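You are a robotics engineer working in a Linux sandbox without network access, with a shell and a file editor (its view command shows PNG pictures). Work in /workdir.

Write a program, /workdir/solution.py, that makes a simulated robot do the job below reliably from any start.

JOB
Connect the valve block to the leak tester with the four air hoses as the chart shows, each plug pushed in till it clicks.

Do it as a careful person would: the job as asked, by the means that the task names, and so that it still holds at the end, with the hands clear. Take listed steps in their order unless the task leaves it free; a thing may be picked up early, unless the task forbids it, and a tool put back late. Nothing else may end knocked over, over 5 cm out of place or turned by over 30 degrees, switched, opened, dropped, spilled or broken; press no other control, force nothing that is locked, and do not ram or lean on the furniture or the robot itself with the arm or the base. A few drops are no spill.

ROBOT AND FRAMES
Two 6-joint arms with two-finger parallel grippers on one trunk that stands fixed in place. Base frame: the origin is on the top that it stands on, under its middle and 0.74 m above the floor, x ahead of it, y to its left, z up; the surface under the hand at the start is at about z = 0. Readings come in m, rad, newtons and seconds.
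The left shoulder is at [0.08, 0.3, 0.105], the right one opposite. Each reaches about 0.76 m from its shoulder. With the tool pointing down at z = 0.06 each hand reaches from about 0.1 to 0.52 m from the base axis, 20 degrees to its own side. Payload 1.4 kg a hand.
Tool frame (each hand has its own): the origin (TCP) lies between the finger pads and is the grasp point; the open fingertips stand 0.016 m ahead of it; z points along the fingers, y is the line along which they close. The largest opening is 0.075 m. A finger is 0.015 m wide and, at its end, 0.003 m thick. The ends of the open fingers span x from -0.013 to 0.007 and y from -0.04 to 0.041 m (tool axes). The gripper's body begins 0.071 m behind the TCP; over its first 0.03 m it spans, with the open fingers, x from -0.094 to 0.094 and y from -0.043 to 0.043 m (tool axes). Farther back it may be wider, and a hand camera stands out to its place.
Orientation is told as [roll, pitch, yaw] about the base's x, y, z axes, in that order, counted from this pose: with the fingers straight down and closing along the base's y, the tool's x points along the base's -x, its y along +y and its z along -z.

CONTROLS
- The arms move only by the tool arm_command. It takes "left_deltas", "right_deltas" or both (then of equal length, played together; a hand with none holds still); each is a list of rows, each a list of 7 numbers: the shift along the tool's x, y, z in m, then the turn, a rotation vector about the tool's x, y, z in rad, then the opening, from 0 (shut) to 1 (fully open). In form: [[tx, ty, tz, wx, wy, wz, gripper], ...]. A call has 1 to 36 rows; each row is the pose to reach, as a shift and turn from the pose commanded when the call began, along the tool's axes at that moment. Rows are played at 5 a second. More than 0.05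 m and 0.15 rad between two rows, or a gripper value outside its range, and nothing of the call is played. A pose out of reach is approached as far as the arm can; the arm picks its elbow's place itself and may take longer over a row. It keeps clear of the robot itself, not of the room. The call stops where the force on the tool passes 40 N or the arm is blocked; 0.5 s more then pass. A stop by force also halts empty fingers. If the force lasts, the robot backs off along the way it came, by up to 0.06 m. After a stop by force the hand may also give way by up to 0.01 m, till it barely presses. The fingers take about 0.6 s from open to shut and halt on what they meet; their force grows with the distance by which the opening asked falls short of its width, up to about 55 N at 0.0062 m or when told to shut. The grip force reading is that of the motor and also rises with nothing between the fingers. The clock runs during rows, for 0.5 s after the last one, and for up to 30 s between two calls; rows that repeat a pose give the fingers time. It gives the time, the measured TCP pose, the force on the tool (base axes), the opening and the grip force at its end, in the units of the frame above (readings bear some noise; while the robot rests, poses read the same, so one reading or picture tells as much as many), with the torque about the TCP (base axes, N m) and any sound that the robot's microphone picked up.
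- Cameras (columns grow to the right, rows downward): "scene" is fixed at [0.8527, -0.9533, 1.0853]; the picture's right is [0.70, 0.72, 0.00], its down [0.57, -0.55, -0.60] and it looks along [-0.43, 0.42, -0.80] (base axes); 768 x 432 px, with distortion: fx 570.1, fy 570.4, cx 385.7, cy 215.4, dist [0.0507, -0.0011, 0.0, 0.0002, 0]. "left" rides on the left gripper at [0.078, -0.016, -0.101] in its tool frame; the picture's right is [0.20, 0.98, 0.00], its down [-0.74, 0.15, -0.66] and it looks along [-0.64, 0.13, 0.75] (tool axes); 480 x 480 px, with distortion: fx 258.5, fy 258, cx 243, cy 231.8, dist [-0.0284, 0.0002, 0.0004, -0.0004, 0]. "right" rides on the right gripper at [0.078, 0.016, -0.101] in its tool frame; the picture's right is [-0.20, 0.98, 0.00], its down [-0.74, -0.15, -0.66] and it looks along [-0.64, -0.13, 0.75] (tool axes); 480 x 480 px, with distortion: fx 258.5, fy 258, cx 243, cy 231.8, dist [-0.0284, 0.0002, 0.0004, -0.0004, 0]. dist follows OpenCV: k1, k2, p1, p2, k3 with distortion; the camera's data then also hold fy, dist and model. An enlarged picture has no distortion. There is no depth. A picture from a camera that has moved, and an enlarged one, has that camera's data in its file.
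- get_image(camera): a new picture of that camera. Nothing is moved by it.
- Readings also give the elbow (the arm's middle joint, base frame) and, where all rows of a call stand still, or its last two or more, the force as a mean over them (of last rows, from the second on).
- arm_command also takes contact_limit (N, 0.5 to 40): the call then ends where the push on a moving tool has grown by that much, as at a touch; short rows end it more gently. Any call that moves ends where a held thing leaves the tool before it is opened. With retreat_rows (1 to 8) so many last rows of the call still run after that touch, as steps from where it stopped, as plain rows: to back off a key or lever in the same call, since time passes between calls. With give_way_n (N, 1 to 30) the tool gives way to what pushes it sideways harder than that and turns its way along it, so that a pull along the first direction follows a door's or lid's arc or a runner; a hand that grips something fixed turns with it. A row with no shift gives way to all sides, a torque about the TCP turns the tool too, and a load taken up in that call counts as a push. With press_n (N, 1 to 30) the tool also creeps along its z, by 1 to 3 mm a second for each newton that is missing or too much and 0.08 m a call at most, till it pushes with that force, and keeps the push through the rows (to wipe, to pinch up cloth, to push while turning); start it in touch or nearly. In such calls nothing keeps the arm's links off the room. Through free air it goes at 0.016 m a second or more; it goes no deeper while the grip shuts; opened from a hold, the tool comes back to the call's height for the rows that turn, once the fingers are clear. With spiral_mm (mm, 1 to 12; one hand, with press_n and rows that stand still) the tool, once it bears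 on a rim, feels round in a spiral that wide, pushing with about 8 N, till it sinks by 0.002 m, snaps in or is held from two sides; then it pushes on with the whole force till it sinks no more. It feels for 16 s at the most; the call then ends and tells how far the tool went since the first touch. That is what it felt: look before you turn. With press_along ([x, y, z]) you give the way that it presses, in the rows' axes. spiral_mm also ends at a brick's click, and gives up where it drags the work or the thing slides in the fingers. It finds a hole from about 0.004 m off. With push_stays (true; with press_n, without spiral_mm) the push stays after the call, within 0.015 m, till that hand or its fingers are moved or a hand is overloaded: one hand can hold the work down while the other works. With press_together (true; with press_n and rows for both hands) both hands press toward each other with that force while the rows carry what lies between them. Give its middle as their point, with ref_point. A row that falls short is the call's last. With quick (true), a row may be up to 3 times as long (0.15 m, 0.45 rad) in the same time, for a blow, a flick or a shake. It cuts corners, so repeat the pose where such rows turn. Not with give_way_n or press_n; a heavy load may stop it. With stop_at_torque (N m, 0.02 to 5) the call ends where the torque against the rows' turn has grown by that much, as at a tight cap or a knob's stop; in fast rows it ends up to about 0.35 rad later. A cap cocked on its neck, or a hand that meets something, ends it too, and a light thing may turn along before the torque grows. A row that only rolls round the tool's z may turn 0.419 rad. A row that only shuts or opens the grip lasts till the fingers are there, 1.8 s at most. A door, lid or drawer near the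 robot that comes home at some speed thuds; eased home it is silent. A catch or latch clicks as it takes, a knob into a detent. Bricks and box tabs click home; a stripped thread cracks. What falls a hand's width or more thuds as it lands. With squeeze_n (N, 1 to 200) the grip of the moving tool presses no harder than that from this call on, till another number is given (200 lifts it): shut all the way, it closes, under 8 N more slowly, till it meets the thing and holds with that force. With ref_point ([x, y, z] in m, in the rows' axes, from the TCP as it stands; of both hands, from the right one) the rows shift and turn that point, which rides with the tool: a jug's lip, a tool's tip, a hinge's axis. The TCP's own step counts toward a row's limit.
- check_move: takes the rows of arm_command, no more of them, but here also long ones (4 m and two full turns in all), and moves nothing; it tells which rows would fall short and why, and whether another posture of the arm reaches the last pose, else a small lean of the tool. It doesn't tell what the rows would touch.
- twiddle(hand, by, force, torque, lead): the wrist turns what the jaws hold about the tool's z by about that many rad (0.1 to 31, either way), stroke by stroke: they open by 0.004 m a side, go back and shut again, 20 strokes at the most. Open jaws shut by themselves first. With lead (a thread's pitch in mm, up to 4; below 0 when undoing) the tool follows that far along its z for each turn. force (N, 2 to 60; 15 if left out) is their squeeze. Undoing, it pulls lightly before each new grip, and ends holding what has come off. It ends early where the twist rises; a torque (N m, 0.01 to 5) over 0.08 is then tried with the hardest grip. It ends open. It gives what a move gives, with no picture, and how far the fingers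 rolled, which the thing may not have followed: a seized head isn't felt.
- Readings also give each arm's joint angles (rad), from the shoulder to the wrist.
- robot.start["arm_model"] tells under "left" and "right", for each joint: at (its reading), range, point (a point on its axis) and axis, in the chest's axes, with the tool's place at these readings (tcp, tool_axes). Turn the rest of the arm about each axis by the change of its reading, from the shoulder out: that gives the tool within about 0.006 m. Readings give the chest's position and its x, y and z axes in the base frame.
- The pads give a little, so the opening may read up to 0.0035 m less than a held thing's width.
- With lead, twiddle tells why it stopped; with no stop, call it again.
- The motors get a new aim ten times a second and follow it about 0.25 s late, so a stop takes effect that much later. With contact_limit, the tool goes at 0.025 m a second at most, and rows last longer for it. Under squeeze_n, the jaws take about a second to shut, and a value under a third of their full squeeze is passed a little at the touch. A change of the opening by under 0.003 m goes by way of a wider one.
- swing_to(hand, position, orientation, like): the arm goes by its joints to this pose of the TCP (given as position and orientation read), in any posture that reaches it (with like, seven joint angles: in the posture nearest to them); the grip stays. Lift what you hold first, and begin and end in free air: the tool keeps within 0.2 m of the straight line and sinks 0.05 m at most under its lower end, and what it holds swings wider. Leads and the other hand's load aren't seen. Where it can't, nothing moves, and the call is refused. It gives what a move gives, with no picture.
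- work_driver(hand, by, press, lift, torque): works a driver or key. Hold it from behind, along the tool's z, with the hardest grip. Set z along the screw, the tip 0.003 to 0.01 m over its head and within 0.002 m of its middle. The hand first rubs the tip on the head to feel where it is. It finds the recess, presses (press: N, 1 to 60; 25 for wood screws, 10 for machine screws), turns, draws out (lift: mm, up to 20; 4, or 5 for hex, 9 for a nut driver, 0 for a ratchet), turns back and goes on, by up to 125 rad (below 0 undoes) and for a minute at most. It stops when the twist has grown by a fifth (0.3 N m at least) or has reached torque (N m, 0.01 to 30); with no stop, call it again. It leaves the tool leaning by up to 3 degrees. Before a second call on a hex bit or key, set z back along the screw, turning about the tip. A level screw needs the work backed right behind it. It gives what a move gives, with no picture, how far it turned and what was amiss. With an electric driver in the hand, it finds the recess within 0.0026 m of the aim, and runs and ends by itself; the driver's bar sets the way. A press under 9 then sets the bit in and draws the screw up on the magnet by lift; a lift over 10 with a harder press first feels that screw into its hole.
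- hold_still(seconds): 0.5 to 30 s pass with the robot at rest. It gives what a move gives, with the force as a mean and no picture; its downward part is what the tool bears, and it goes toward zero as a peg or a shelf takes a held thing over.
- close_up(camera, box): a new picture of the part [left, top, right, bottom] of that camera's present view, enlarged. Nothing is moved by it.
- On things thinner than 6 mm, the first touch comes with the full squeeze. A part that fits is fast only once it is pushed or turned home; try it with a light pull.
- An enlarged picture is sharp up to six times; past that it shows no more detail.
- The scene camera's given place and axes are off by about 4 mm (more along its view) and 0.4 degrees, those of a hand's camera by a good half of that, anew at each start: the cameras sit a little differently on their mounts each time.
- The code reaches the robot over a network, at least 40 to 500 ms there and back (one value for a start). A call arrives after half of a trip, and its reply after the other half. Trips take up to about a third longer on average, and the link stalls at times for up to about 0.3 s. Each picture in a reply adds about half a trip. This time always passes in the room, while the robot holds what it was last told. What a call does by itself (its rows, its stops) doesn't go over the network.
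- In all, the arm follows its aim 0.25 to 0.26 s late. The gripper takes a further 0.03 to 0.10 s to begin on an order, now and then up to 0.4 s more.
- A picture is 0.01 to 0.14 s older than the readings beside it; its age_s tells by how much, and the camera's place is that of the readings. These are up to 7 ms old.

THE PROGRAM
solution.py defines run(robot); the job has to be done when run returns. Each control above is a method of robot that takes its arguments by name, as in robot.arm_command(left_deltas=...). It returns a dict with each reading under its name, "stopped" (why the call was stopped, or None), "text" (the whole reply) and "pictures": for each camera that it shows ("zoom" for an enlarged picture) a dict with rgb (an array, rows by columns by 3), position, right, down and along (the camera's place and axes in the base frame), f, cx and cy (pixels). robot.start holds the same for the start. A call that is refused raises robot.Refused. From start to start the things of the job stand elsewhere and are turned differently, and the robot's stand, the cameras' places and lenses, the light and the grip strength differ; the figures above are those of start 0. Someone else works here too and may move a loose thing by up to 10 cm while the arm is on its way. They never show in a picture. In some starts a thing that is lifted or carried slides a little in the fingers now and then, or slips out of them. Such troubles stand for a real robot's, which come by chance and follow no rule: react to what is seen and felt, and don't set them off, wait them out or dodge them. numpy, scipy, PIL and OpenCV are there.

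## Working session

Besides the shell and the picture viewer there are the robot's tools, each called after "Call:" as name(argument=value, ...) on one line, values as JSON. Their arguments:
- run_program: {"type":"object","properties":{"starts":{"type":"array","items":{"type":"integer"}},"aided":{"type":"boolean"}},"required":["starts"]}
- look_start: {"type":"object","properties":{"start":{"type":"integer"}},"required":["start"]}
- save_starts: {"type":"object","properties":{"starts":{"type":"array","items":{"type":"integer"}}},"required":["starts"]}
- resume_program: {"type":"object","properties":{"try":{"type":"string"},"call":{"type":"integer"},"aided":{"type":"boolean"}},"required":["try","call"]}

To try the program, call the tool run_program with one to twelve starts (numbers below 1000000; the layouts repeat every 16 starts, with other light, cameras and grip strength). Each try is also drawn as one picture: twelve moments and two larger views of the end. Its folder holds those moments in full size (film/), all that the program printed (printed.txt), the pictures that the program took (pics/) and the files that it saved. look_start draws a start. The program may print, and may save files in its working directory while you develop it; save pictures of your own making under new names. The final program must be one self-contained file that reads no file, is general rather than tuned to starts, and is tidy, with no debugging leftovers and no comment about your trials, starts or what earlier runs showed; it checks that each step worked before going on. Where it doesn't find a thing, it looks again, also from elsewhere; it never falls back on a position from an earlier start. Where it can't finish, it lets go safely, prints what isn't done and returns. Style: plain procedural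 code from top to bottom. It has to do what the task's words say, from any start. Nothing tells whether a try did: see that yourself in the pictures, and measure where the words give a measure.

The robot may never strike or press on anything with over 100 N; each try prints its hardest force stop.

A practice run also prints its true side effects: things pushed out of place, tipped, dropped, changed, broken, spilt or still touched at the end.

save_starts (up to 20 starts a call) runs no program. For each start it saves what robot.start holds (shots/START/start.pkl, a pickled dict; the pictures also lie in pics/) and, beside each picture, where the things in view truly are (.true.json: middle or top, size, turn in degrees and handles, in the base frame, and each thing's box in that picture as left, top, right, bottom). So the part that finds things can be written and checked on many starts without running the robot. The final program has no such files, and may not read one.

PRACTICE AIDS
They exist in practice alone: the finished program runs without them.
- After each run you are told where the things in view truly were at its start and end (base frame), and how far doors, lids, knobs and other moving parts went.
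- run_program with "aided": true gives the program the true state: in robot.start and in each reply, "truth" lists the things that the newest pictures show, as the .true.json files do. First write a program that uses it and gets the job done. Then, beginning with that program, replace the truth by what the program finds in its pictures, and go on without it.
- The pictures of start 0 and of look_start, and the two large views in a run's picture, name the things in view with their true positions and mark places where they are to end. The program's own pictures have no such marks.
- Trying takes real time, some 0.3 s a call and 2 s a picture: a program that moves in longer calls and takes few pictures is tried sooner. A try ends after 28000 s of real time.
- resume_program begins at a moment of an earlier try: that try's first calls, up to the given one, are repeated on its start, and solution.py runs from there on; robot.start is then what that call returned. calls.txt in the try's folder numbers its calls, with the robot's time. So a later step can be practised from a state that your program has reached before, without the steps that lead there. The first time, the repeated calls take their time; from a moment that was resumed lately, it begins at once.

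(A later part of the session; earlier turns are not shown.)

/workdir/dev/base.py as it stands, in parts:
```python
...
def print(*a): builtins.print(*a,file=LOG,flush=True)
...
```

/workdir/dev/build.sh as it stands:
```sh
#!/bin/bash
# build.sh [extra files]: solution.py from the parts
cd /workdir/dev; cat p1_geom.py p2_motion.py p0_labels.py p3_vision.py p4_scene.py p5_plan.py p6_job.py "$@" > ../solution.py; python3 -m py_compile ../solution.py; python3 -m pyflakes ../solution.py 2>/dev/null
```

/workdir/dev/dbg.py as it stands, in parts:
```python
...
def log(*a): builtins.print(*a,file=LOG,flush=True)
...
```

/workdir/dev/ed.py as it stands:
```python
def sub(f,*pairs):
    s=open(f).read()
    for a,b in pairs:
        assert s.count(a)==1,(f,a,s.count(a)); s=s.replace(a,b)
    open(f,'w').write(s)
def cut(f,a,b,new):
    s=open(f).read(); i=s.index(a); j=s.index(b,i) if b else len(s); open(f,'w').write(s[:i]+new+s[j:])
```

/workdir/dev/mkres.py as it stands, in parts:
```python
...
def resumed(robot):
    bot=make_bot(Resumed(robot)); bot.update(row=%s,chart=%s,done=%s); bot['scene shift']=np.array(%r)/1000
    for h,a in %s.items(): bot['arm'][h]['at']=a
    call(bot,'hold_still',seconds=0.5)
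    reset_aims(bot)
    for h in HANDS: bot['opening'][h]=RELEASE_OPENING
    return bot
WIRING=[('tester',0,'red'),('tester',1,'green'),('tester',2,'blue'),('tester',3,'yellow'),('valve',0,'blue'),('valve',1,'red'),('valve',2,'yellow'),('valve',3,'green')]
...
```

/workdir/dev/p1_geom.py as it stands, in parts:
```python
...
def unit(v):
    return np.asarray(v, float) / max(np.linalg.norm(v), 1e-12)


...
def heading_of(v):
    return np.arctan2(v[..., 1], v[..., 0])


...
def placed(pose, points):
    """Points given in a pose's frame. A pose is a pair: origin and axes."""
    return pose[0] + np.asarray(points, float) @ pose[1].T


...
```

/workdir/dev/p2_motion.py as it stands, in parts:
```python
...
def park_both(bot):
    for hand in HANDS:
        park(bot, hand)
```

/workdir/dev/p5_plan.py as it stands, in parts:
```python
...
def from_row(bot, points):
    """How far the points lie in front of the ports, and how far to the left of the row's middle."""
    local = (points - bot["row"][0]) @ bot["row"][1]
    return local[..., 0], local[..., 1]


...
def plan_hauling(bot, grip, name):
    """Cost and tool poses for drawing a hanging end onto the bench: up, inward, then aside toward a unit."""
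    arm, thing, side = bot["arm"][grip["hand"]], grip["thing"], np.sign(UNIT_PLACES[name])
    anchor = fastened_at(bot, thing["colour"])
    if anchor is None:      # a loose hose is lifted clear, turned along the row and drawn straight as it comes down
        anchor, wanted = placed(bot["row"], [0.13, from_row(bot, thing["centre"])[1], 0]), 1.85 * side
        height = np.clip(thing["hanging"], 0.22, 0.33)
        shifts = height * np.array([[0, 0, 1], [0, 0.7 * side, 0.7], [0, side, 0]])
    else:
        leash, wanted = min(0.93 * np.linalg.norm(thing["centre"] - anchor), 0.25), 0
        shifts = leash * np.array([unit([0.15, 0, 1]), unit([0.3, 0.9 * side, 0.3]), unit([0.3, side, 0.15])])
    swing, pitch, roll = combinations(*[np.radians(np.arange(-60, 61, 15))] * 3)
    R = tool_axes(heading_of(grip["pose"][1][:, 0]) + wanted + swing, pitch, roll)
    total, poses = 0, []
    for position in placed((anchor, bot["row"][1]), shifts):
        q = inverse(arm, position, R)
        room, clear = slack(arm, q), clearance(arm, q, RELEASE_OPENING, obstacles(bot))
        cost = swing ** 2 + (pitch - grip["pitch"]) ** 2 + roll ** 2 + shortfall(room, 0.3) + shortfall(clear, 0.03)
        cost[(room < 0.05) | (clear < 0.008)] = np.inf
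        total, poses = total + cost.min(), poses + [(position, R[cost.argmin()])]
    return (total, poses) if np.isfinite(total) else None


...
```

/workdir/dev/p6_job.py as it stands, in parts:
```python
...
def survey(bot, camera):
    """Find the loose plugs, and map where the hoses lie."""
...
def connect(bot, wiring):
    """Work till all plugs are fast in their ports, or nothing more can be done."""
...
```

```bash
cd /workdir/dev; cat res.py | head -60; cat mkres.py
```

```text
ST={'stopped':None,'clock':0.0,'left_position':[0.3978, 0.2937, 0.1134],'left_orientation':[-0.012, 0.008, 0.009],'left_force':[-1.1, -0.5, 0.2],'left_torque':[0.02, -0.01, -0.01],'left_opening':0.075,'left_grasp_force':0.0,'left_joint angles':[0.01, 0.436, 0.0, 1.339, 1.375, 1.559, 0.019],'left_elbow':[0.1926, 0.2973, 0.346],'right_position':[0.1876, -0.6305, 0.1166],'right_orientation':[-0.007, 0.007, -0.017],'right_force':[0.6, -0.2, 0.4],'right_torque':[-0.01, 0.02, 0.03],'right_opening':0.075,'right_grasp_force':0.1,'right_joint angles':[-1.089, 0.391, 0.0, 1.391, 1.358, 1.58, -1.072],'right_elbow':[0.1133, -0.4081, 0.3463],'chest position':[-0.0, -0.0002, 0.105],'chest axes':[[1.0, 0.0, 0.0], [0.0, 1.0, 0.0], [0.0, 0.0, 1.0]],'arm_model':{'left':{'at':[0.01117, 0.43668, 0.0, 1.33832, 1.37445, 1.5591, 0.0192],'range':[[-2.58309, 3.01942], [-1.53589, 2.05949], [0.0, 0.0], [0.03491, 3.05433], [-1.53589, 1.53589], [0.03491, 3.10669], [-2.05949, 2.05949]],'point':[[0.06, 0.3, -0.0409], [0.08, 0.2998, 0.0], [0.08, 0.2998, 0.0], [0.1917, 0.2985, 0.2393], [0.4437, 0.2957, 0.2483], [0.4826, 0.2953, 0.174], [0.4428, 0.2953, 0.139]],'axis':[[0.0, 0.0, -1.0], [0.0112, 0.9999, 0.0], [0.0, 0.0, 0.0], [0.0112, 0.9999, 0.0], [0.0112, 0.9999, 0.0], [0.9999, -0.0112, -0.0079], [0.008, 0.0116, 0.9999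]],'slides':[False, False, False, False, False, False, False],'tcp':[0.3978, 0.2934, 0.0084],'tool_axes':[[-0.9999, -0.0079, 0.0081], [-0.008, 0.9999, -0.0115], [-0.008, -0.0116, -0.9999]]},'right':{'at':[-1.08891, 0.39078, 0.0, 1.3905, 1.35769, 1.58005, -1.07128],'range':[[-2.58309, 3.01942], [-1.53589, 2.05949], [0.0, 0.0], [0.03491, 3.05433], [-1.53589, 1.53589], [0.03491, 3.10669], [-2.05949, 2.05949]],'point':[[0.06, -0.3, -0.0409], [0.0693, -0.3177, 0.0], [0.0693, -0.3177, 0.0], [0.1159, -0.4068, 0.2441], [0.2327, -0.6303, 0.2516], [0.2511, -0.6654, 0.1777], [0.2325, -0.6307, 0.1423]],'axis':[[0.0, 0.0, 1.0], [0.8862, 0.4634, 0.0], [0.0, 0.0, 0.0], [0.8862, 0.4634, 0.0], [0.8862, 0.4634, 0.0], [-0.4634, 0.8862, -0.0026], [-0.0069, -0.0065, -1.0]],'slides':[False, False, False, False, False, False, False],'tcp':[0.1876, -0.6307, 0.0116],'tool_axes':[[-0.9998, 0.0178, 0.0068], [0.0177, 0.9998, -0.0066], [-0.0069, -0.0065, -1.0]]}}}
ST['pictures']={'scene':{'position':np.array([1.2116, -1.2703, 1.0568]),'right':np.array([0.7011, 0.7131, 0.0]),'down':np.array([0.4426, -0.4351, -0.7841]),'along':np.array([-0.5591, 0.5497, -0.6206]),'f':570.1,'cx':385.7,'cy':215.4,'fy':570.4,'dist':np.array([0.0507, -0.0011, 0.0, 0.0002, 0.0]),'model':'radial','age_s':0.107},'right':{'position':np.array([0.1108, -0.6121, 0.2173]),'right':np.array([0.2206, 0.9753, -0.0081]),'down':np.array([0.7419, -0.1623, 0.6505]),'along':np.array([0.6332, -0.1495, -0.7595]),'f':258.5,'cx':243.0,'cy':231.8,'fy':258.0,'dist':np.array([-0.0284, 0.0002, 0.0004, -0.0004, 0.0]),'model':'radial','age_s':0.023},'left':{'position':np.array([0.321, 0.2775, 0.2148]),'right':np.array([-0.2104, 0.9776, -0.0085]),'down':np.array([0.7442, 0.1657, 0.6471]),'along':np.array([0.634, 0.1299, -0.7624]),'f':258.5,'cx':243.0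,'cy':231.8,'fy':258.0,'dist':np.array([-0.0284, 0.0002, 0.0004, -0.0004, 0.0]),'model':'radial','age_s':0.039}}
for c,p in ST['pictures'].items(): p['rgb']=np.zeros((432,768,3) if c=='scene' else (480,480,3),np.uint8)
class Resumed:
    def __init__(s,r): s.r=r; s.start=ST
    def __getattr__(s,k): return getattr(s.r,k)
def resumed(robot):
    bot=make_bot(Resumed(robot)); bot.update(row=(np.array([0.30103211997264845, -0.3195984685249482, 0.045]),np.array([[0.9998158939249794, -0.019187971622724415, 0.0], [0.019187971622724415, 0.9998158939249794, 0.0], [0.0, 0.0, 1.0]]),),chart=(np.array([0.11000000000000032, -0.7539999999999998, 0.115]),np.array([[6.123233995736766e-17, 0.49688013784373675, -0.8678191796776499], [1.0, 0.0, 5.313859903154579e-17], [0.0, -0.8678191796776499, -0.49688013784373675]]),),done={('valve', 1):'red',('tester', 0):'red',('tester', 1):'green',('valve', 3):'green',('valve', 0):'blue',('tester', 2):'blue'}); bot['scene shift']=np.array([-0.2, 0.2, -0.5])/1000
    for h,a in {'left':np.array([-0.06987252326285043, -0.004714057103790778, -0.0035629838148067117, 0.04314966207635994, 1.5466947041566814, -0.03378167778398626]),'right':np.array([0.03417049062787966, 0.06600852463196633, -0.07291805087396763, 0.006653241573381146, 1.570597896305913, 0.0667375613996575])}.items(): bot['arm'][h]['at']=a
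    call(bot,'hold_still',seconds=0.5)
    reset_aims(bot)
    for h in HANDS: bot['opening'][h]=RELEASE_OPENING
    return bot
WIRING=[('tester',0,'red'),('tester',1,'green'),('tester',2,'blue'),('tester',3,'yellow'),('valve',0,'blue'),('valve',1,'red'),('valve',2,'yellow'),('valve',3,'green')]
# mkres.py run call : writes res.py, which rebuilds the program's knowledge for resume_program
import sys,re,pickle,numpy as np
run,N=sys.argv[1],int(sys.argv[2]); start=run.split('start')[1]
s=pickle.load(open('../shots/%s/start.pkl'%start,'rb'))
name=None
for l in open('../runs/%s/log.txt'%run):
    m=re.match(r'\s+#(\d+) pic (\S+) ',l)
    if m and int(m.group(1))>N and name is None: name=m.group(2)
    if l.startswith('locate_units'): shift=eval(re.findall(r'\[[^\]]*\]',l)[-1])
d=pickle.load(open('../runs/%s/%s.pkl'%(run,name),'rb'))
def lit(v):
    if isinstance(v,np.ndarray): return 'np.array(%r)'%v.tolist()
    if isinstance(v,dict): return '{'+','.join('%r:%s'%(k,lit(x)) for k,x in v.items())+'}'
    if isinstance(v,tuple): return '('+','.join(lit(x) for x in v)+',)'
    if isinstance(v,np.generic): return repr(v.item())
    return repr(v)
st={k:v for k,v in s.items() if k not in('pictures','truth','text')}
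pics={c:{k:v for k,v in p.items() if k!='rgb'} for c,p in s['pictures'].items()}
open('res.py','w').write('''
ST=%s
ST['pictures']=%s
for c,p in ST['pictures'].items(): p['rgb']=np.zeros((432,768,3) if c=='scene' else (480,480,3),np.uint8)
class Resumed:
    def __init__(s,r): s.r=r; s.start=ST
    def __getattr__(s,k): return getattr(s.r,k)
def resumed(robot):
    bot=make_bot(Resumed(robot)); bot.update(row=%s,chart=%s,done=%s); bot['scene shift']=np.array(%r)/1000
    for h,a in %s.items(): bot['arm'][h]['at']=a
    call(bot,'hold_still',seconds=0.5)
    reset_aims(bot)
    for h in HANDS: bot['opening'][h]=RELEASE_OPENING
    return bot
WIRING=[('tester',0,'red'),('tester',1,'green'),('tester',2,'blue'),('tester',3,'yellow'),('valve',0,'blue'),('valve',1,'red'),('valve',2,'yellow'),('valve',3,'green')]
'''%(lit(st),lit(pics),lit(d['row']),lit(d['chart']),lit(d['done']),shift,lit(d['at'])))
print(name,d['done'])
```

```bash
cd /workdir/dev; grep -A24 "def plan_hauling" old/c11/p5_plan.py; tail -n 20 x1.py x2.py x3.py x4.py x5.py; python3 top.py 043_start198 9 10 11 12 13 14 15 16 17 18 19 20
```

```text
def plan_hauling(bot, grip, name):
    """Cost and tool poses for drawing a hanging end onto the bench: up over the ports, then aside toward a unit."""
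    arm, thing, axes = bot["arm"][grip["hand"]], grip["thing"], bot["row"][1]
    anchor = fastened_at(bot, thing["colour"])
    if anchor is None:
        anchor = placed(bot["row"], [0.05, from_row(bot, thing["centre"])[1], 0])
    leash, side = min(0.93 * np.linalg.norm(thing["centre"] - anchor), 0.25), np.sign(UNIT_PLACES[name])
    swing, pitch, roll = combinations(*[np.radians(np.arange(-60, 61, 15))] * 3)
    R = tool_axes(heading_of(grip["pose"][1][:, 0]) + swing, pitch, roll)
    total, poses = 0, []
    for way in ([0.15, 0, 1], [0.3, 0.9 * side, 0.3], [0.3, side, 0.15]):
        position = anchor + axes @ unit(way) * leash
        q = inverse(arm, position, R)
        room, clear = slack(arm, q), clearance(arm, q, RELEASE_OPENING, obstacles(bot))
        cost = swing ** 2 + (pitch - grip["pitch"]) ** 2 + roll ** 2 + shortfall(room, 0.3) + shortfall(clear, 0.03)
        cost[(room < 0.05) | (clear < 0.008)] = np.inf
        total, poses = total + cost.min(), poses + [(position, R[cost.argmin()])]
    return (total, poses) if np.isfinite(total) else None


def plug_for(bot, job):
    """The loose plug that is to go into the job's port, or None where it was not seen."""
    name, _, colour = job
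    plugs = bot["plugs"][colour]
    if colour in bot["done"].values():
==> x1.py <==
def run(robot):
  try:
    bot=resumed(robot); park_both(bot); wiring=WIRING
    jobs=[job for job in wiring if job[:2] not in bot["done"]]
    while jobs and len(bot["tries"])<NSTEPS:
        step=next_step(bot,jobs)
        if step is None: break
        park_both(bot); do_step(bot,*step); check_ports(bot)
        jobs=[job for job in wiring if job[:2] not in bot["done"]]
    survey(bot,'scene'); log('final')
  except Exception: log(traceback.format_exc())
NSTEPS=3

==> x2.py <==
def run(robot):
  try:
    bot=resumed(robot); bot['held']['right']=(np.array([.0304,.0037,.0052]),.05); park_both(bot); check_ports(bot)
    press_again(bot,'tester',1); check_ports(bot)
    press_again(bot,'valve',3); check_ports(bot)
    survey(bot,'scene'); log('final')
  except Exception: log(traceback.format_exc())

==> x3.py <==
_pr=play_route
def play_route(bot,*a,**k):
    r=_pr(bot,*a,**k)
    if FILM[0]:
        p=bot['robot'].get_image(camera='scene'); FILM[0]+=1
        cv2.imwrite('f%02d.png'%FILM[0],p['pictures']['scene']['rgb'][:,:,::-1]); log('film',FILM[0],[(t['name'][:12],mm(t['centre'])) for t in p.get('truth',[]) if t['name'].startswith('red')])
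    return r
FILM=[0]; _ld=lay_down
def lay_down(*a):
    FILM[0]=1; return _ld(*a)
NSTEPS=1

==> x4.py <==
NSTEPS=6
_c2=call
def call(bot,control,**a):
    r=_c2(bot,control,**a); bot['clicks']=0; return r

==> x5.py <==
MAXSTEPS=3
NPH=[0]
_ph=push_home; _bo=back_off
def push_home(bot,task):
    NPH[0]+=1
    if NPH[0]>2: return _ph(bot,task)
    edge_to_middle(bot,task)
    for force in (3,5,7):
        if tip_place(bot,task)[0]>-0.009: bear(bot,task,joints_at(bot,task,-0.011)+task['lead'],force)
    bear(bot,task,resting(bot,task['hand']),0)
    if NPH[0]==2: set_opening(bot,task['hand'],0.024); leave_plug(bot,task['hand'])
    return False
def back_off(bot,task):
    if NPH[0]==1: return False
    if NPH[0]==2: return True
    return _bo(bot,task)
```

View /workdir/view/a.png

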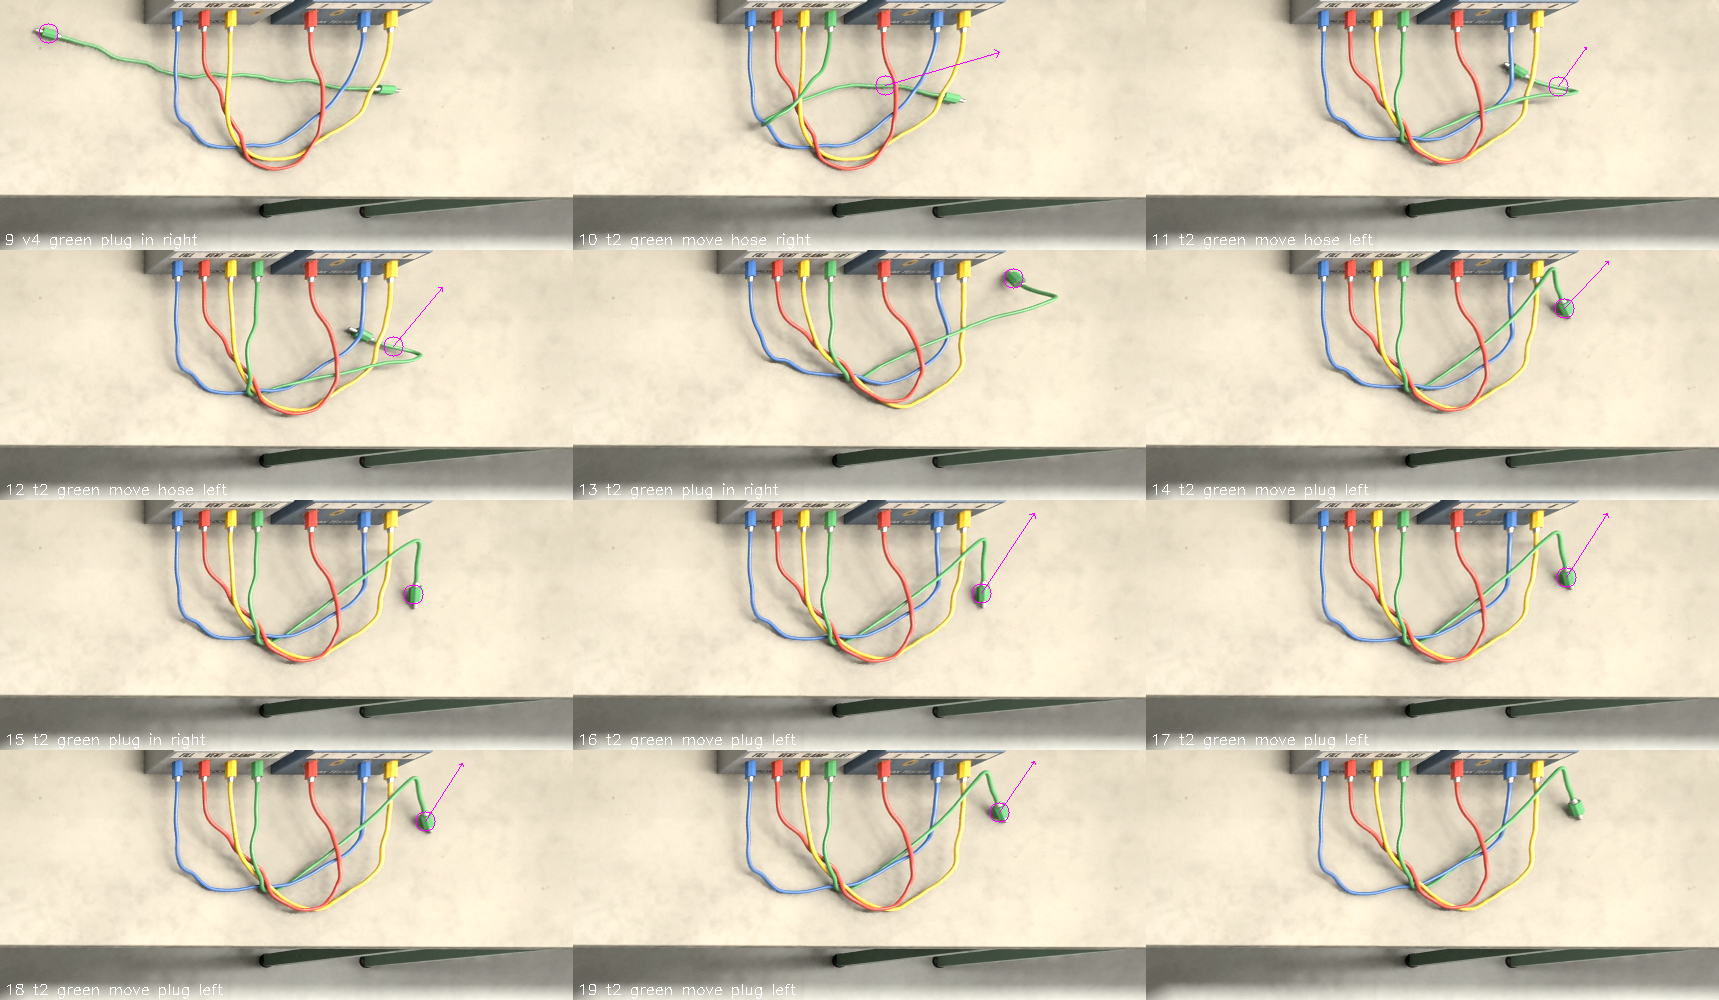

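Call:
save_starts(starts=[234,250,198,186])

```text
shots/234: start.pkl, pics/000_scene.true.json, pics/000_right.true.json, pics/000_left.true.json
shots/250: start.pkl, pics/000_scene.true.json, pics/000_right.true.json, pics/000_left.true.json
shots/198: start.pkl, pics/000_scene.true.json, pics/000_right.true.json, pics/000_left.true.json
shots/186: start.pkl, pics/000_scene.true.json, pics/000_right.true.json, pics/000_left.true.json
```

```bash
cd /workdir/dev; ./step.sh 043_start198 18 2 | cut -c1-220; ./step.sh 043_start198 15 1 | cut -c1-200; ls ../runs/043_start198/*.png | tail -22 | xargs -n1 basename | tr '\n' ' '
```

```text
plan_step (((tester,1,green),move plug),left,cost 0.62 op 0.034,green [399.4,-14.0] 14 deg 0.94 b0.00,R(h,p,r)=[25.0,-5.0,0.0],-> [294.4,51.9,20.5] R(h,p,r)=[120.0,-5.0,0
    #546 t=769.6 (5s) arm_c l n=20 [405.7,-11.2,84.4] F [-3.4,2.9,-1.8] op 0.034
    travel True
  232_l sight green [394.4,-17.4] 43 deg 0.93 b0.00 (true,g,[403.0,-11.0,11.0],70)
    #548 t=772.3 (2s) arm_c l n=6 [393.3,-17.7,38.2] F [-2.4,2.4,-0.6] op 0.034
      nudge miss [0.4,1.6,-0.2] [0.2,-0.3,-0.3] dq [29,113,-16,-74,-15,502] trail [11,55,-14,7,-21,46] q [0.81,0.8,1.02,1.3,1.48,-1.41]
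  233_l sight green [394.1,-19.6] 49 deg 0.89 b0.00 (true,g,[403.0,-11.0,11.0],70)
    #550 t=774.3 (2s) arm_c l n=2 [396.0,-24.4,41.3] F [-2.6,3.2,-0.9] op 0.034
      nudge miss [3.1,-2.7,2.9] [-0.8,-0.6,0.2] dq [2,33,-73,16,-7,110] trail [13,48,-1,23,-19,38] q [0.81,0.83,0.96,1.31,1.48,-1.29]
  234_l sight green [394.0,-19.5] 49 deg 0.89 b0.00 (true,g,[403.0,-11.0,11.0],70)
    #552 t=776.2 (1s) arm_c l n=2 [394.2,-22.4,38.6] F [1.0,-0.3,0.4] op 0.034
      nudge miss [1.4,-0.8,0.2] [-0.2,-0.2,0.4] dq [3,3,5,4,4,6] trail [14,47,18,26,0,34] q [0.81,0.83,0.97,1.31,1.48,-1.29]
    #553 t=778.3 (2s) arm_c l n=6 [393.9,-24.0,17.8] F [0.8,0.6,0.9] op 0.034
      nudge miss [1.2,-2.4,1.4] [-0.4,-0.4,-1.0] dq [3,0,82,-85,0,-21] trail [12,50,21,4,-1,1] q [0.82,0.83,1.05,1.23,1.48,-1.31]
    #554 t=779.3 (2s) arm_c l n=1 [392.5,-23.2,13.1] F [-0.2,0.3,3.2] op 0.034
    #555 t=780.4 (2s) arm_c l n=1 [392.3,-23.3,12.9] F [0.2,-0.7,5.3] op 0.034
  touch_bench True dz [-0.5,-1.7,-3.6]
    #556 t=781.6 (3s) arm_c l n=1 [388.3,-21.4,12.5] F [-0.8,-0.2,6.7] op 0.0143
  grip_on_bench True 0.0143 dz [-4.4,0.2,-4.0] F [-0.8,-0.2,6.7]
 take True
    #557 t=783.1 (4s) arm_c l n=3 [395.5,-28.1,95.4] F [0.7,0.4,0.4] op 0.0143
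    #558 t=786.0 (11s) arm_c l n=9 [303.4,45.0,71.4] F [2.8,-3.3,-0.3] op 0.0143
    travel True
    #559 t=787.6 (4s) arm_c l n=4 [297.9,45.1,29.8] F [0.7,-1.6,0.9] op 0.0143
      nudge miss [3.5,-6.8,-2.7] [-1.6,-1.0,-0.6] dq [7,37,119,-141,7,62] trail [11,47,10,40,7,45] q [0.82,0.39,1.71,0.92,1.54,-0.24]
    #560 t=789.3 (3s) arm_c l n=4 [301.2,44.8,19.9] F [0.3,-1.4,1.3] op 0.0143
      nudge miss [6.8,-7.1,-0.6] [-1.5,-1.2,-0.2] dq [-5,19,13,-35,3,2] trail [2,41,19,31,11,45] q [0.82,0.41,1.73,0.89,1.54,-0.23]
    #561 t=790.6 (3s) arm_c l n=1 [300.9,47.4,18.6] F [-0.1,-1.4,1.7] op 0.0266
 lay_down None
    #562 t=792.2 (2s) arm_c l n=4 [300.1,50.1,75.6] F [0.5,-0.5,-1.2] op 0.0266
      nudge miss [-0.8,2.8,7.0] [-1.5,-1.4,0.3] dq [-4,-94,-104,162,0,2] trail [7,18,-36,49,4,42] q [0.81,0.31,1.63,1.05,1.55,-0.23]
    #563 t=795.3 (4s) arm_c l n=9 [238.9,305.5,194.3] F [0.2,0.1,2.2] op 0.0266
    travel True
do_step True t=795 real=1546 call=563
plan_step (((tester,1,green),plug in),right,cost 3.01 op 0.041,green [440.2,-35.7] -6 deg 0.94 b0.00,R(h,p,r)=[329.0,3.0,-15.0],-> roll 12)
    #482 t=670.1 (5s) arm_c r n=19 [435.4,-42.5,78.4] F [1.1,0.9,0.8] op 0.0414
  208_r sight green [438.2,-30.4] 8 deg 0.92 b0.00 (true,g,[445.0,-33.0,11.0],70)
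    #484 t=672.4 (3s) arm_c r n=4 [431.7,-30.3,41.4] F [0.9,0.7,1.0] op 0.0414
  209_r sight green [437.5,-32.2] 14 deg 0.91 b0.00 (true,g,[445.0,-32.0,10.0],76)
    #486 t=674.3 (3s) arm_c r n=2 [429.8,-35.5,40.3] F [2.5,1.7,-0.5] op 0.0414
  210_r sight green [437.0,-37.0] 17 deg 0.90 b0.00 (true,g,[445.0,-35.0,10.0],79)
 take False
    #488 t=676.5 (5s) arm_c r n=1 [428.5,-33.2,40.5] F [-0.9,-0.4,-0.2] op 0.0502
 put_back None
    #489 t=678.2 (3s) arm_c r n=4 [429.5,-33.1,92.1] F [-1.0,0.1,-1.7] op 0.0502
    #490 t=683.6 (5s) arm_c r n=21 [227.0,-305.8,200.6] F [0.3,0.1,2.0] op 0.0502
do_step False t=684 real=1311 call=490
227_s.png 228_sz.png 229_s.png 230_sz.png 231_sz.png 232_l.png 233_l.png 234_l.png 235_s.png 236_sz.png 237_s.png 238_sz.png 239_sz.png 240_l.png 241_l.png 242_l.png 243_s.png 244_sz.png 245_s.png 246_sz.png 247_sz.png film.png 
```

```bash
cd /workdir/dev; cat mont.py; python3 - <<'P'
import cv2,numpy as np
d='../runs/043_start198/'
a=[cv2.imread(d+n+'.png') for n in('232_l','234_l','240_l')]
b=cv2.imread(d+'239_sz.png'); c=cv2.imread(d+'238_sz.png')
print(b.shape)
top=np.hstack(a); bot=np.hstack([cv2.resize(x,(720,405)) for x in (c,b)])
cv2.imwrite('../view/a.png',np.vstack([top,bot]))
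P
```

```text
import sys,cv2,numpy as np
def mont(ims,out,cols=2,w=None):
    ims=[cv2.imread(i) if isinstance(i,str) else i for i in ims]
    if w: ims=[cv2.resize(i,(w,int(round(i.shape[0]*w/i.shape[1]))),interpolation=cv2.INTER_AREA if i.shape[1]>w else cv2.INTER_CUBIC) for i in ims]
    H=max(i.shape[0] for i in ims);W=max(i.shape[1] for i in ims)
    rows=(len(ims)+cols-1)//cols
    M=np.zeros((rows*H,cols*W,3),np.uint8)
    for k,i in enumerate(ims):
        if i.ndim==2:i=cv2.cvtColor(i,cv2.COLOR_GRAY2BGR)
        M[k//cols*H:k//cols*H+i.shape[0],k%cols*W:k%cols*W+i.shape[1]]=i
    cv2.imwrite(out,M)
if __name__=='__main__':
    mont(sys.argv[4:],sys.argv[1],int(sys.argv[2]),int(sys.argv[3]) or None)
(435, 768, 3)
```

View /workdir/view/a.png

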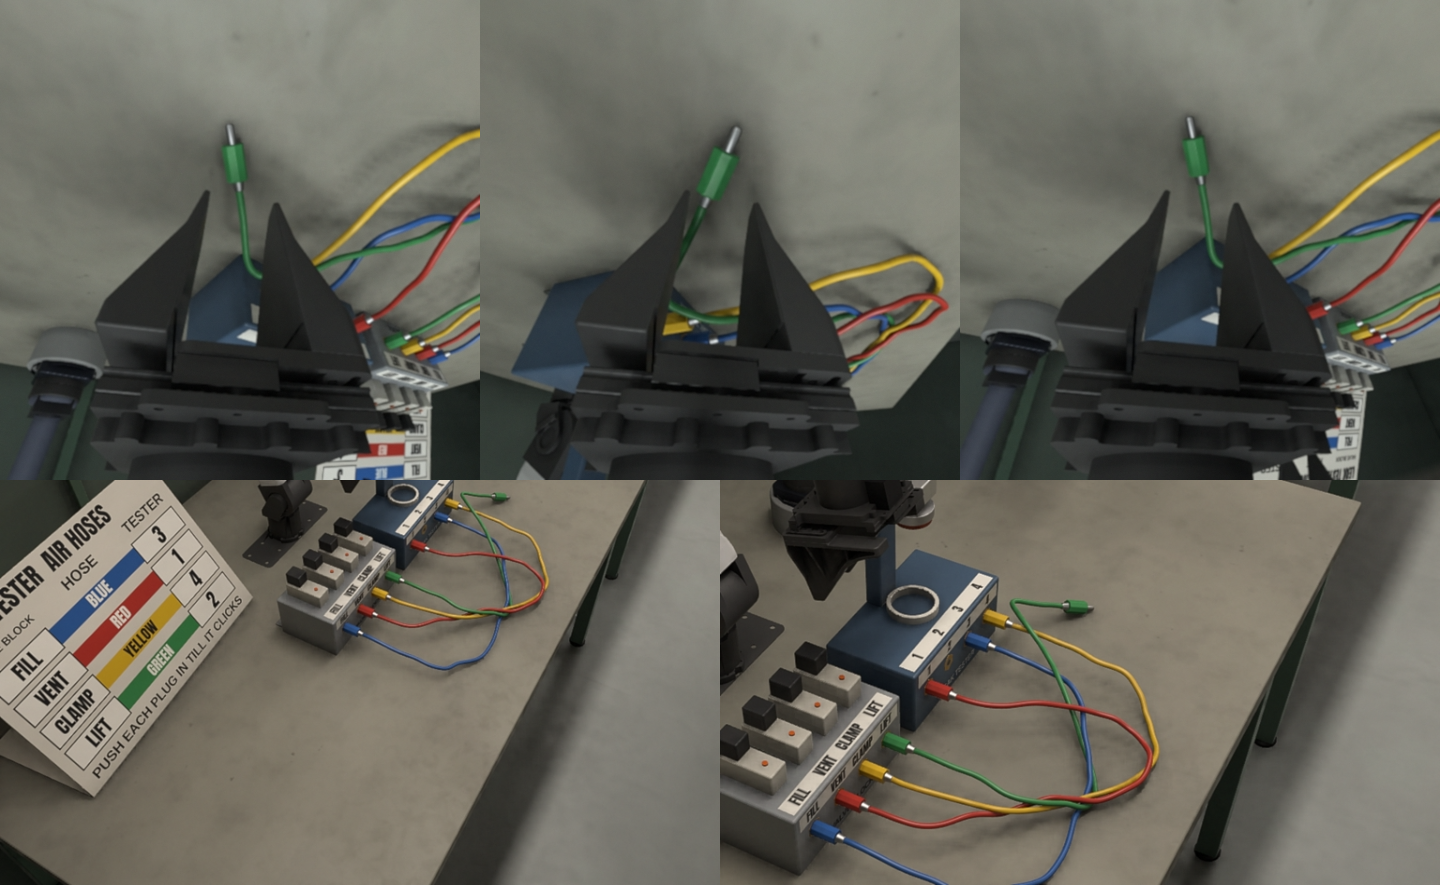

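```bash
cd /workdir/dev; mkdir -p old/c18; cp p?_*.py dbg.py old/c18/; cat > fix24.py <<'P'
from ed import *
sub('p5_plan.py',
('''    """Cost and tool poses for drawing a hanging end onto the bench: up, inward, then aside toward a unit."""''',
 '''    """Cost and tool poses for hauling in a hanging end: it is lifted, turned along the row and laid toward a unit."""'''),
('''    if anchor is None:      # a loose hose is lifted clear, turned along the row and drawn straight as it comes down
        anchor, wanted = placed(bot["row"], [0.13, from_row(bot, thing["centre"])[1], 0]), 1.85 * side
''','''    if anchor is None:
        anchor, wanted = placed(bot["row"], [0.13, from_row(bot, thing["centre"])[1], 0]), 1.85 * side
'''),
('''        leash, wanted = min(0.93 * np.linalg.norm(thing["centre"] - anchor), 0.25), 0
        shifts = leash * np.array([unit([0.15, 0, 1]), unit([0.3, 0.9 * side, 0.3]), unit([0.3, side, 0.15])])
''','''        leash = min(0.93 * np.linalg.norm(thing["centre"] - anchor), 0.25)
        wanted = heading_of(bot["row"][1][:, 0]) + 1.7 * side - thing["heading"]
        shifts = leash * np.array([unit([0.15, 0, 1]), unit([0.3, 0.8 * side, 0.5]), unit([0.3, side, 0.1])])
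'''))
P
python3 fix24.py
cat > x1.py <<'P'
def run(robot):
  try:
    bot=resumed(robot); park_both(bot)
    connect(bot,WIRING)
    survey(bot,'scene'); log('final')
  except Exception: log(traceback.format_exc())
P
echo MAXSTEPS=2 > x6.py
python3 mkres.py 043_start250 327; ./build.sh dbg.py res.py x1.py x6.py; sed -n 325,330p ../runs/043_start250/calls.txt
```

```text
119_s {('tester', 0): 'red', ('valve', 2): 'yellow'}
325 546.2 s arm_command
326 548.0 s arm_command
327 550.7 s arm_command
328 551.1 s get_image
329 551.8 s close_up
330 552.5 s get_image
```

Call:
resume_program(try="043_start250", call=327, aided=true)

```text
start 250: the program ran to its end; ended at 630 s after 47 calls; force stops 0; side effects: none; picture: runs/045_start250/film.png
truly, at the start (base frame, m): blue air hose middle [0.377, -0.304, 0.007]; blue hose plug middle [0.333, -0.606, 0.009], turned -15.0 degrees; red air hose middle [0.51, -0.355, 0.005]; red hose plug middle [0.464, -0.657, 0.008], turned 173.0 degrees; red hose plug middle [0.542, -0.048, 0.008], turned 179.0 degrees; yellow air hose middle [0.487, -0.433, 0.007]; yellow hose plug middle [0.525, -0.734, 0.008], turned -172.0 degrees; yellow hose plug middle [0.373, -0.16, 0.008], turned 45.0 degrees; green air hose middle [0.44, -0.183, 0.005]; green hose plug middle [0.342, -0.469, 0.008], turned -45.0 degrees; green hose plug middle [0.472, 0.123, 0.008], turned -180.0 degrees; hose chart middle [0.008, -0.667, 0.133], turned 91.0 degrees
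truly, at the end (base frame, m): blue air hose middle [0.416, -0.293, 0.005]; blue hose plug middle [0.391, -0.595, 0.008], turned 167.0 degrees; blue hose plug middle [0.381, 0.013, 0.008], turned -24.0 degrees; red air hose middle [0.426, -0.426, 0.037]; red hose plug middle [0.391, -0.665, 0.008], turned 121.0 degrees; red hose plug middle [0.326, -0.254, 0.045], turned -89.0 degrees; yellow air hose middle [0.445, -0.428, 0.04]; yellow hose plug middle [0.325, -0.392, 0.045], turned -97.0 degrees; yellow hose plug middle [0.325, -0.316, 0.011], turned 14.0 degrees; green air hose middle [0.42, -0.227, 0.006]; green hose plug middle [0.431, -0.537, 0.008], turned 158.0 degrees; green hose plug middle [0.433, 0.08, 0.008], turned -14.0 degrees; hose chart middle [0.008, -0.667, 0.133], turned 91.0 degrees
```

```bash
cd /workdir/dev; ./st.sh 045_start250; python3 top.py 045_start250
```

```text
== 045_start250
 1 v2 r haul r c0.76 (601,-392,-20) b02 [160 -30 0]>439,-509,83,-30,0 g OK t=587 =18
 2 v2 r plug r c1.58 (530,-689,286) b00 [107 -35 15]>342,-681,60,-35,0 g OK t=626 =42
```

View /workdir/view/a.png

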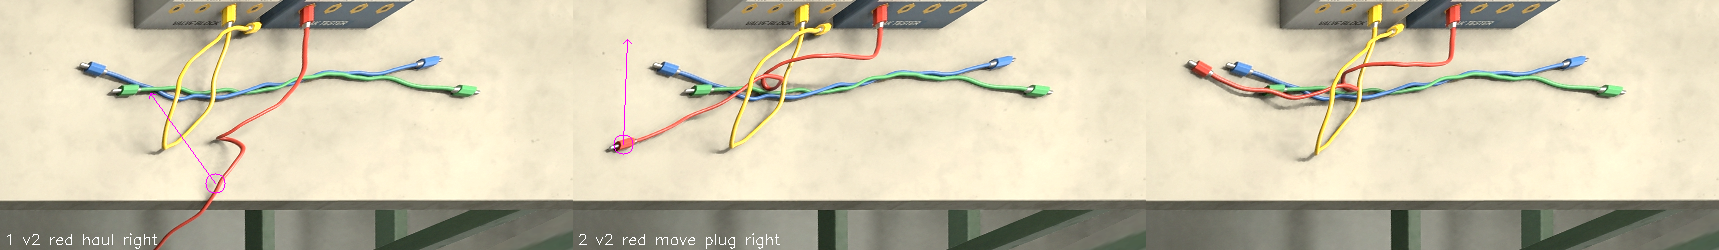

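```bash
cd /workdir/dev; for d in ../runs/03[5-7]* ../runs/04[023]*; do r=$(basename $d); [ -f $d/log.txt ] && ./st.sh $r 2>/dev/null | grep -v "{cl" | grep -A1 " hose " | sed "s/^/${r:9} /" ; done | grep -v -- "--$" | sed 's/ t=.*//' | awk '$2>5' | cut -c1-100 | grep -v "^186\|^179\|^198\|^234" | head -120; ./st.sh 043_start202 043_start218 | cut -c1-100
```

```text
127  9 v1 b hose r c0.02 (393,-576,-92) b12 [87 -5 0]>380,-527,60,-5,0 g OK
127 10 v1 b in r c0.01 (324,-630,235) b00 [236 3 0]>-12 g P OK
138  6 v4 g hose r c0.48 (434,-233,-111) b24 [238 0 0]>473,-224,260,0,-18 g OK
138  7 v2 r plug r c0.40 (527,-466,302) b00 [122 -15 10]>433,-528,80,-15,0 g OK
138 11 v4 g hose r c2.88 (415,-380,-141) b06 [219 10 0]>427,-528,240,10,0 nosight FAIL
138 12 v4 g hose r c2.73 (414,-381,-141) b06 [219 10 0]>427,-528,240,10,0 nosight FAIL
138 13 v4 g hose r c2.89 (415,-380,-141) b06 [219 10 0]>427,-528,240,10,0 nosight FAIL
138 14 v4 g hose r c1.78 (416,-381,-141) b06 [219 10 0]>427,-528,240,10,0 nosight FAIL
138 15 t2 g plug l c0.05 (499,139,92) b00 [92 0 5]>279,86,140,0,0 g OK
140 11 t3 b hose r c0.06 (410,-294,128) b24 [129 0 -5]>431,-232,100,-14,18 g OK
140 12 t3 b in l c1.78 (320,-55,139) b00 [149 3 -20]>-37 g g P OK
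156  9 t3 b hose r c0.09 (386,-269,111) b18 [112 -5 -5]>426,-140,120,-5,18 g OK
156 10 t3 b hose r c0.00 (480,-216,95) b32 [96 0 0]>429,-300,100,-0,18 FAIL
156 11 t3 b hose r c1.17 (399,-225,-129) b04 [231 -15 10]>338,8,180,-29,0 g OK
156 12 t3 b in l c0.40 (347,-7,144) b00 [154 3 -10]>-32 g g g P OK
164 11 v3 y hose r c0.24 (325,-723,-94) b04 [86 -15 5]>301,-653,40,-15,0 g!0.0143 FAIL
164 12 v3 y plug r c0.54 (324,-764,266) b00 [86 -20 10]>308,-680,40,-20,0 g OK
170  8 t4 y hose r c0.48 (403,-142,152) b08 [142 -0 5]>388,5,140,-14,18 g OK
170  9 t4 y in l c0.05 (372,60,115) b00 [116 3 0]>-27 g P OK
170 12 v4 g hose r c2.57 (543,-316,-105) b31 [75 0 10]>518,-362,60,0,18 g OK
170 13 v4 g in r c4.28 (319,-530,219) b00 [194 3 15]>-10 g nolabel nolabel P OK
171 10 t4 y hose r c3.89 (537,-262,117) b28 [118 -5 5]>514,-172,120,-5,18 g OK
171 11 t4 y plug r c2.41 (334,-61,148) b00 [318 20 10]>328,37,320,20,0 g OK
173 13 t3 b hose r c0.80 (422,-160,163) b10 [174 -5 10]>372,-65,140,-19,0 g OK
173 14 t3 b in r c0.87 (508,-270,86) b00 [86 3 0]>14 nosight FAIL
173 15 t3 b hose r c1.13 (421,-141,143) b12 [143 0 10]>455,-98,120,14,18 g OK
173 16 t3 b hose r c1.20 (470,-156,124) b18 [125 10 10]>424,-149,120,10,18 g OK
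173 17 t3 b hose r c0.24 (465,-152,117) b18 [118 5 10]>424,-148,120,5,18 g OK
173 18 t3 b hose r c0.26 (462,-148,118) b18 [118 0 10]>424,-147,120,0,18 g OK
173 19 t3 b hose r c0.20 (462,-151,116) b18 [117 -0 10]>424,-147,120,0,18 g OK
173 20 t3 b hose r c0.38 (462,-147,117) b18 [118 0 10]>424,-147,120,0,18 g OK
173 21 t3 b hose r c0.47 (460,-142,118) b18 [108 5 10]>424,-148,120,5,18 g OK
173 22 t3 b hose r c0.52 (461,-145,117) b18 [118 0 10]>424,-147,120,0,18 nosight FAIL
173 23 t3 b hose r c0.43 (466,-145,120) b18 [111 5 10]>424,-148,120,5,18 g OK
173 24 t3 b hose r c0.56 (464,-147,120) b18 [110 0 10]>424,-147,120,0,18 nosight FAIL
173 25 t3 b hose r c0.16 (489,-258,89) b30 [90 0 0]>443,-286,100,-0,18 g OK
173 26 t3 b hose r c0.12 (483,-250,95) b28 [96 0 0]>440,-267,100,-0,18 g OK
173 27 t3 b hose r c0.09 (483,-248,98) b28 [99 0 0]>440,-267,100,-0,18 g OK
173 28 t3 b hose r c0.05 (477,-238,104) b26 [105 0 0]>444,-231,120,0,18 g OK
173 29 t3 b hose r c0.06 (467,-245,100) b28 [281 0 -5]>439,-260,280,0,-18 g OK
173 30 t3 b hose r c0.03 (465,-238,103) b26 [103 0 0]>484,-231,120,0,18 g OK
175  8 v1 b hose r c0.02 (392,-590,-90) b10 [90 -5 0]>369,-549,60,-5,0 g OK
175  9 v1 b in r c0.01 (321,-636,234) b00 [234 3 0]>-12 g P OK
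189  7 t3 b hose l c0.16 (343,-9,107) b04 [108 0 0]>378,-37,100,-14,0 g OK
189  8 t3 b in l c0.17 (372,4,103) b00 [98 3 5]>-37 g P OK
== 043_start202
   {clearing for (red,)}
 1 v4 g plug r c1.41 (335,-454,244) b00 [234 20 10]>410,-522,240,20,0 g OK t=47 =34
 2 t1 r plug l c1.33 (534,-38,79) b00 [79 -25 20]>266,43,140,-25,0 g OK t=73 =54
 3 t1 r in r c0.47 (263,39,133) b00 [148 3 5]>10 g P OK t=113 =96
 4 v3 y plug r c1.53 (532,-648,276) b00 [96 -30 20]>367,-642,40,-30,18 g OK t=140 =116
 5 v3 y in r c0.05 (363,-639,241) b00 [237 3 0]>-12 g P OK t=178 =159
 6 v2 r in r c0.50 (518,-550,259) b00 [259 3 -15]>-12 g P OK t=218 =202
 7 t2 g plug l c0.15 (459,91,82) b00 [82 -5 0]>268,86,140,-5,0 g OK t=241 =221
 8 t2 g in r c0.46 (263,95,126) b00 [131 3 10]>12 g P OK t=281 =265
 9 t4 y in l c1.72 (350,-97,150) b00 [175 3 -20]>-27 g noplug FAIL t=305 =287
10 t4 y plug l c0.53 (347,-98,152) b00 [152 -10 -15]>268,12,160,-10,-0 g OK t=334 =313
11 t4 y in l c0.10 (269,9,144) b00 [149 3 -5]>-27 g P OK t=376 =362
12 v1 b in r c0.25 (366,-577,259) b00 [249 3 0]>-10 g P OK t=413 =403
13 t3 b in l c0.14 (347,16,105) b00 [105 3 0]>-32 g P OK t=461 =456
14 v4 g in r c1.89 (370,-527,253) b00 [253 3 10]>-7 g g P OK t=509 =509
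== 043_start218
   {clearing for (red,)}
 1 v4 g plug r c1.12 (349,-472,241) b00 [232 20 10]>424,-544,240,20,0 g OK t=48 =34
 2 t1 r plug l c1.69 (546,-62,81) b00 [91 -30 20]>278,37,140,-30,0 g OK t=75 =55
 3 t1 r in r c0.02 (277,27,129) b00 [129 3 0]>7 g P OK t=116 =98
 4 v3 y plug r c1.52 (543,-657,276) b00 [96 -30 20]>361,-664,40,-30,18 g OK t=146 =123
 5 v3 y in r c0.06 (390,-667,241) b00 [242 3 -5]>-12 g P OK t=185 =168
 6 v2 r in r c1.53 (581,-544,279) b00 [269 3 -20]>-12 g P OK t=226 =212
 7 t4 y in l c1.82 (353,-111,152) b00 [177 3 -20]>-32 g noplug FAIL t=246 =232
 8 t2 g plug l c0.15 (476,74,81) b00 [81 0 5]>282,33,140,0,0 g OK t=271 =253
 9 t2 g in r c0.10 (281,29,135) b00 [135 3 0]>14 g P OK t=309 =294
10 t4 y plug l c0.82 (355,-106,150) b00 [160 -10 -15]>281,35,160,-10,-0 g OK t=335 =316
11 t4 y in r c0.09 (306,17,139) b00 [139 3 5]>20 g P OK t=377 =363
12 v1 b in r c0.16 (397,-591,259) b00 [249 3 0]>-12 g P OK t=416 =406
13 v4 g in r c1.40 (502,-550,290) b00 [266 3 -5]>-12 g P OK t=457 =449
14 t3 b plug r c0.06 (372,-38,131) b00 [311 0 -5]>337,8,320,0,0 g OK t=486 =471
15 t3 b in r c2.24 (348,-20,126) b00 [116 3 0]>14 g P OK t=530 =520
```

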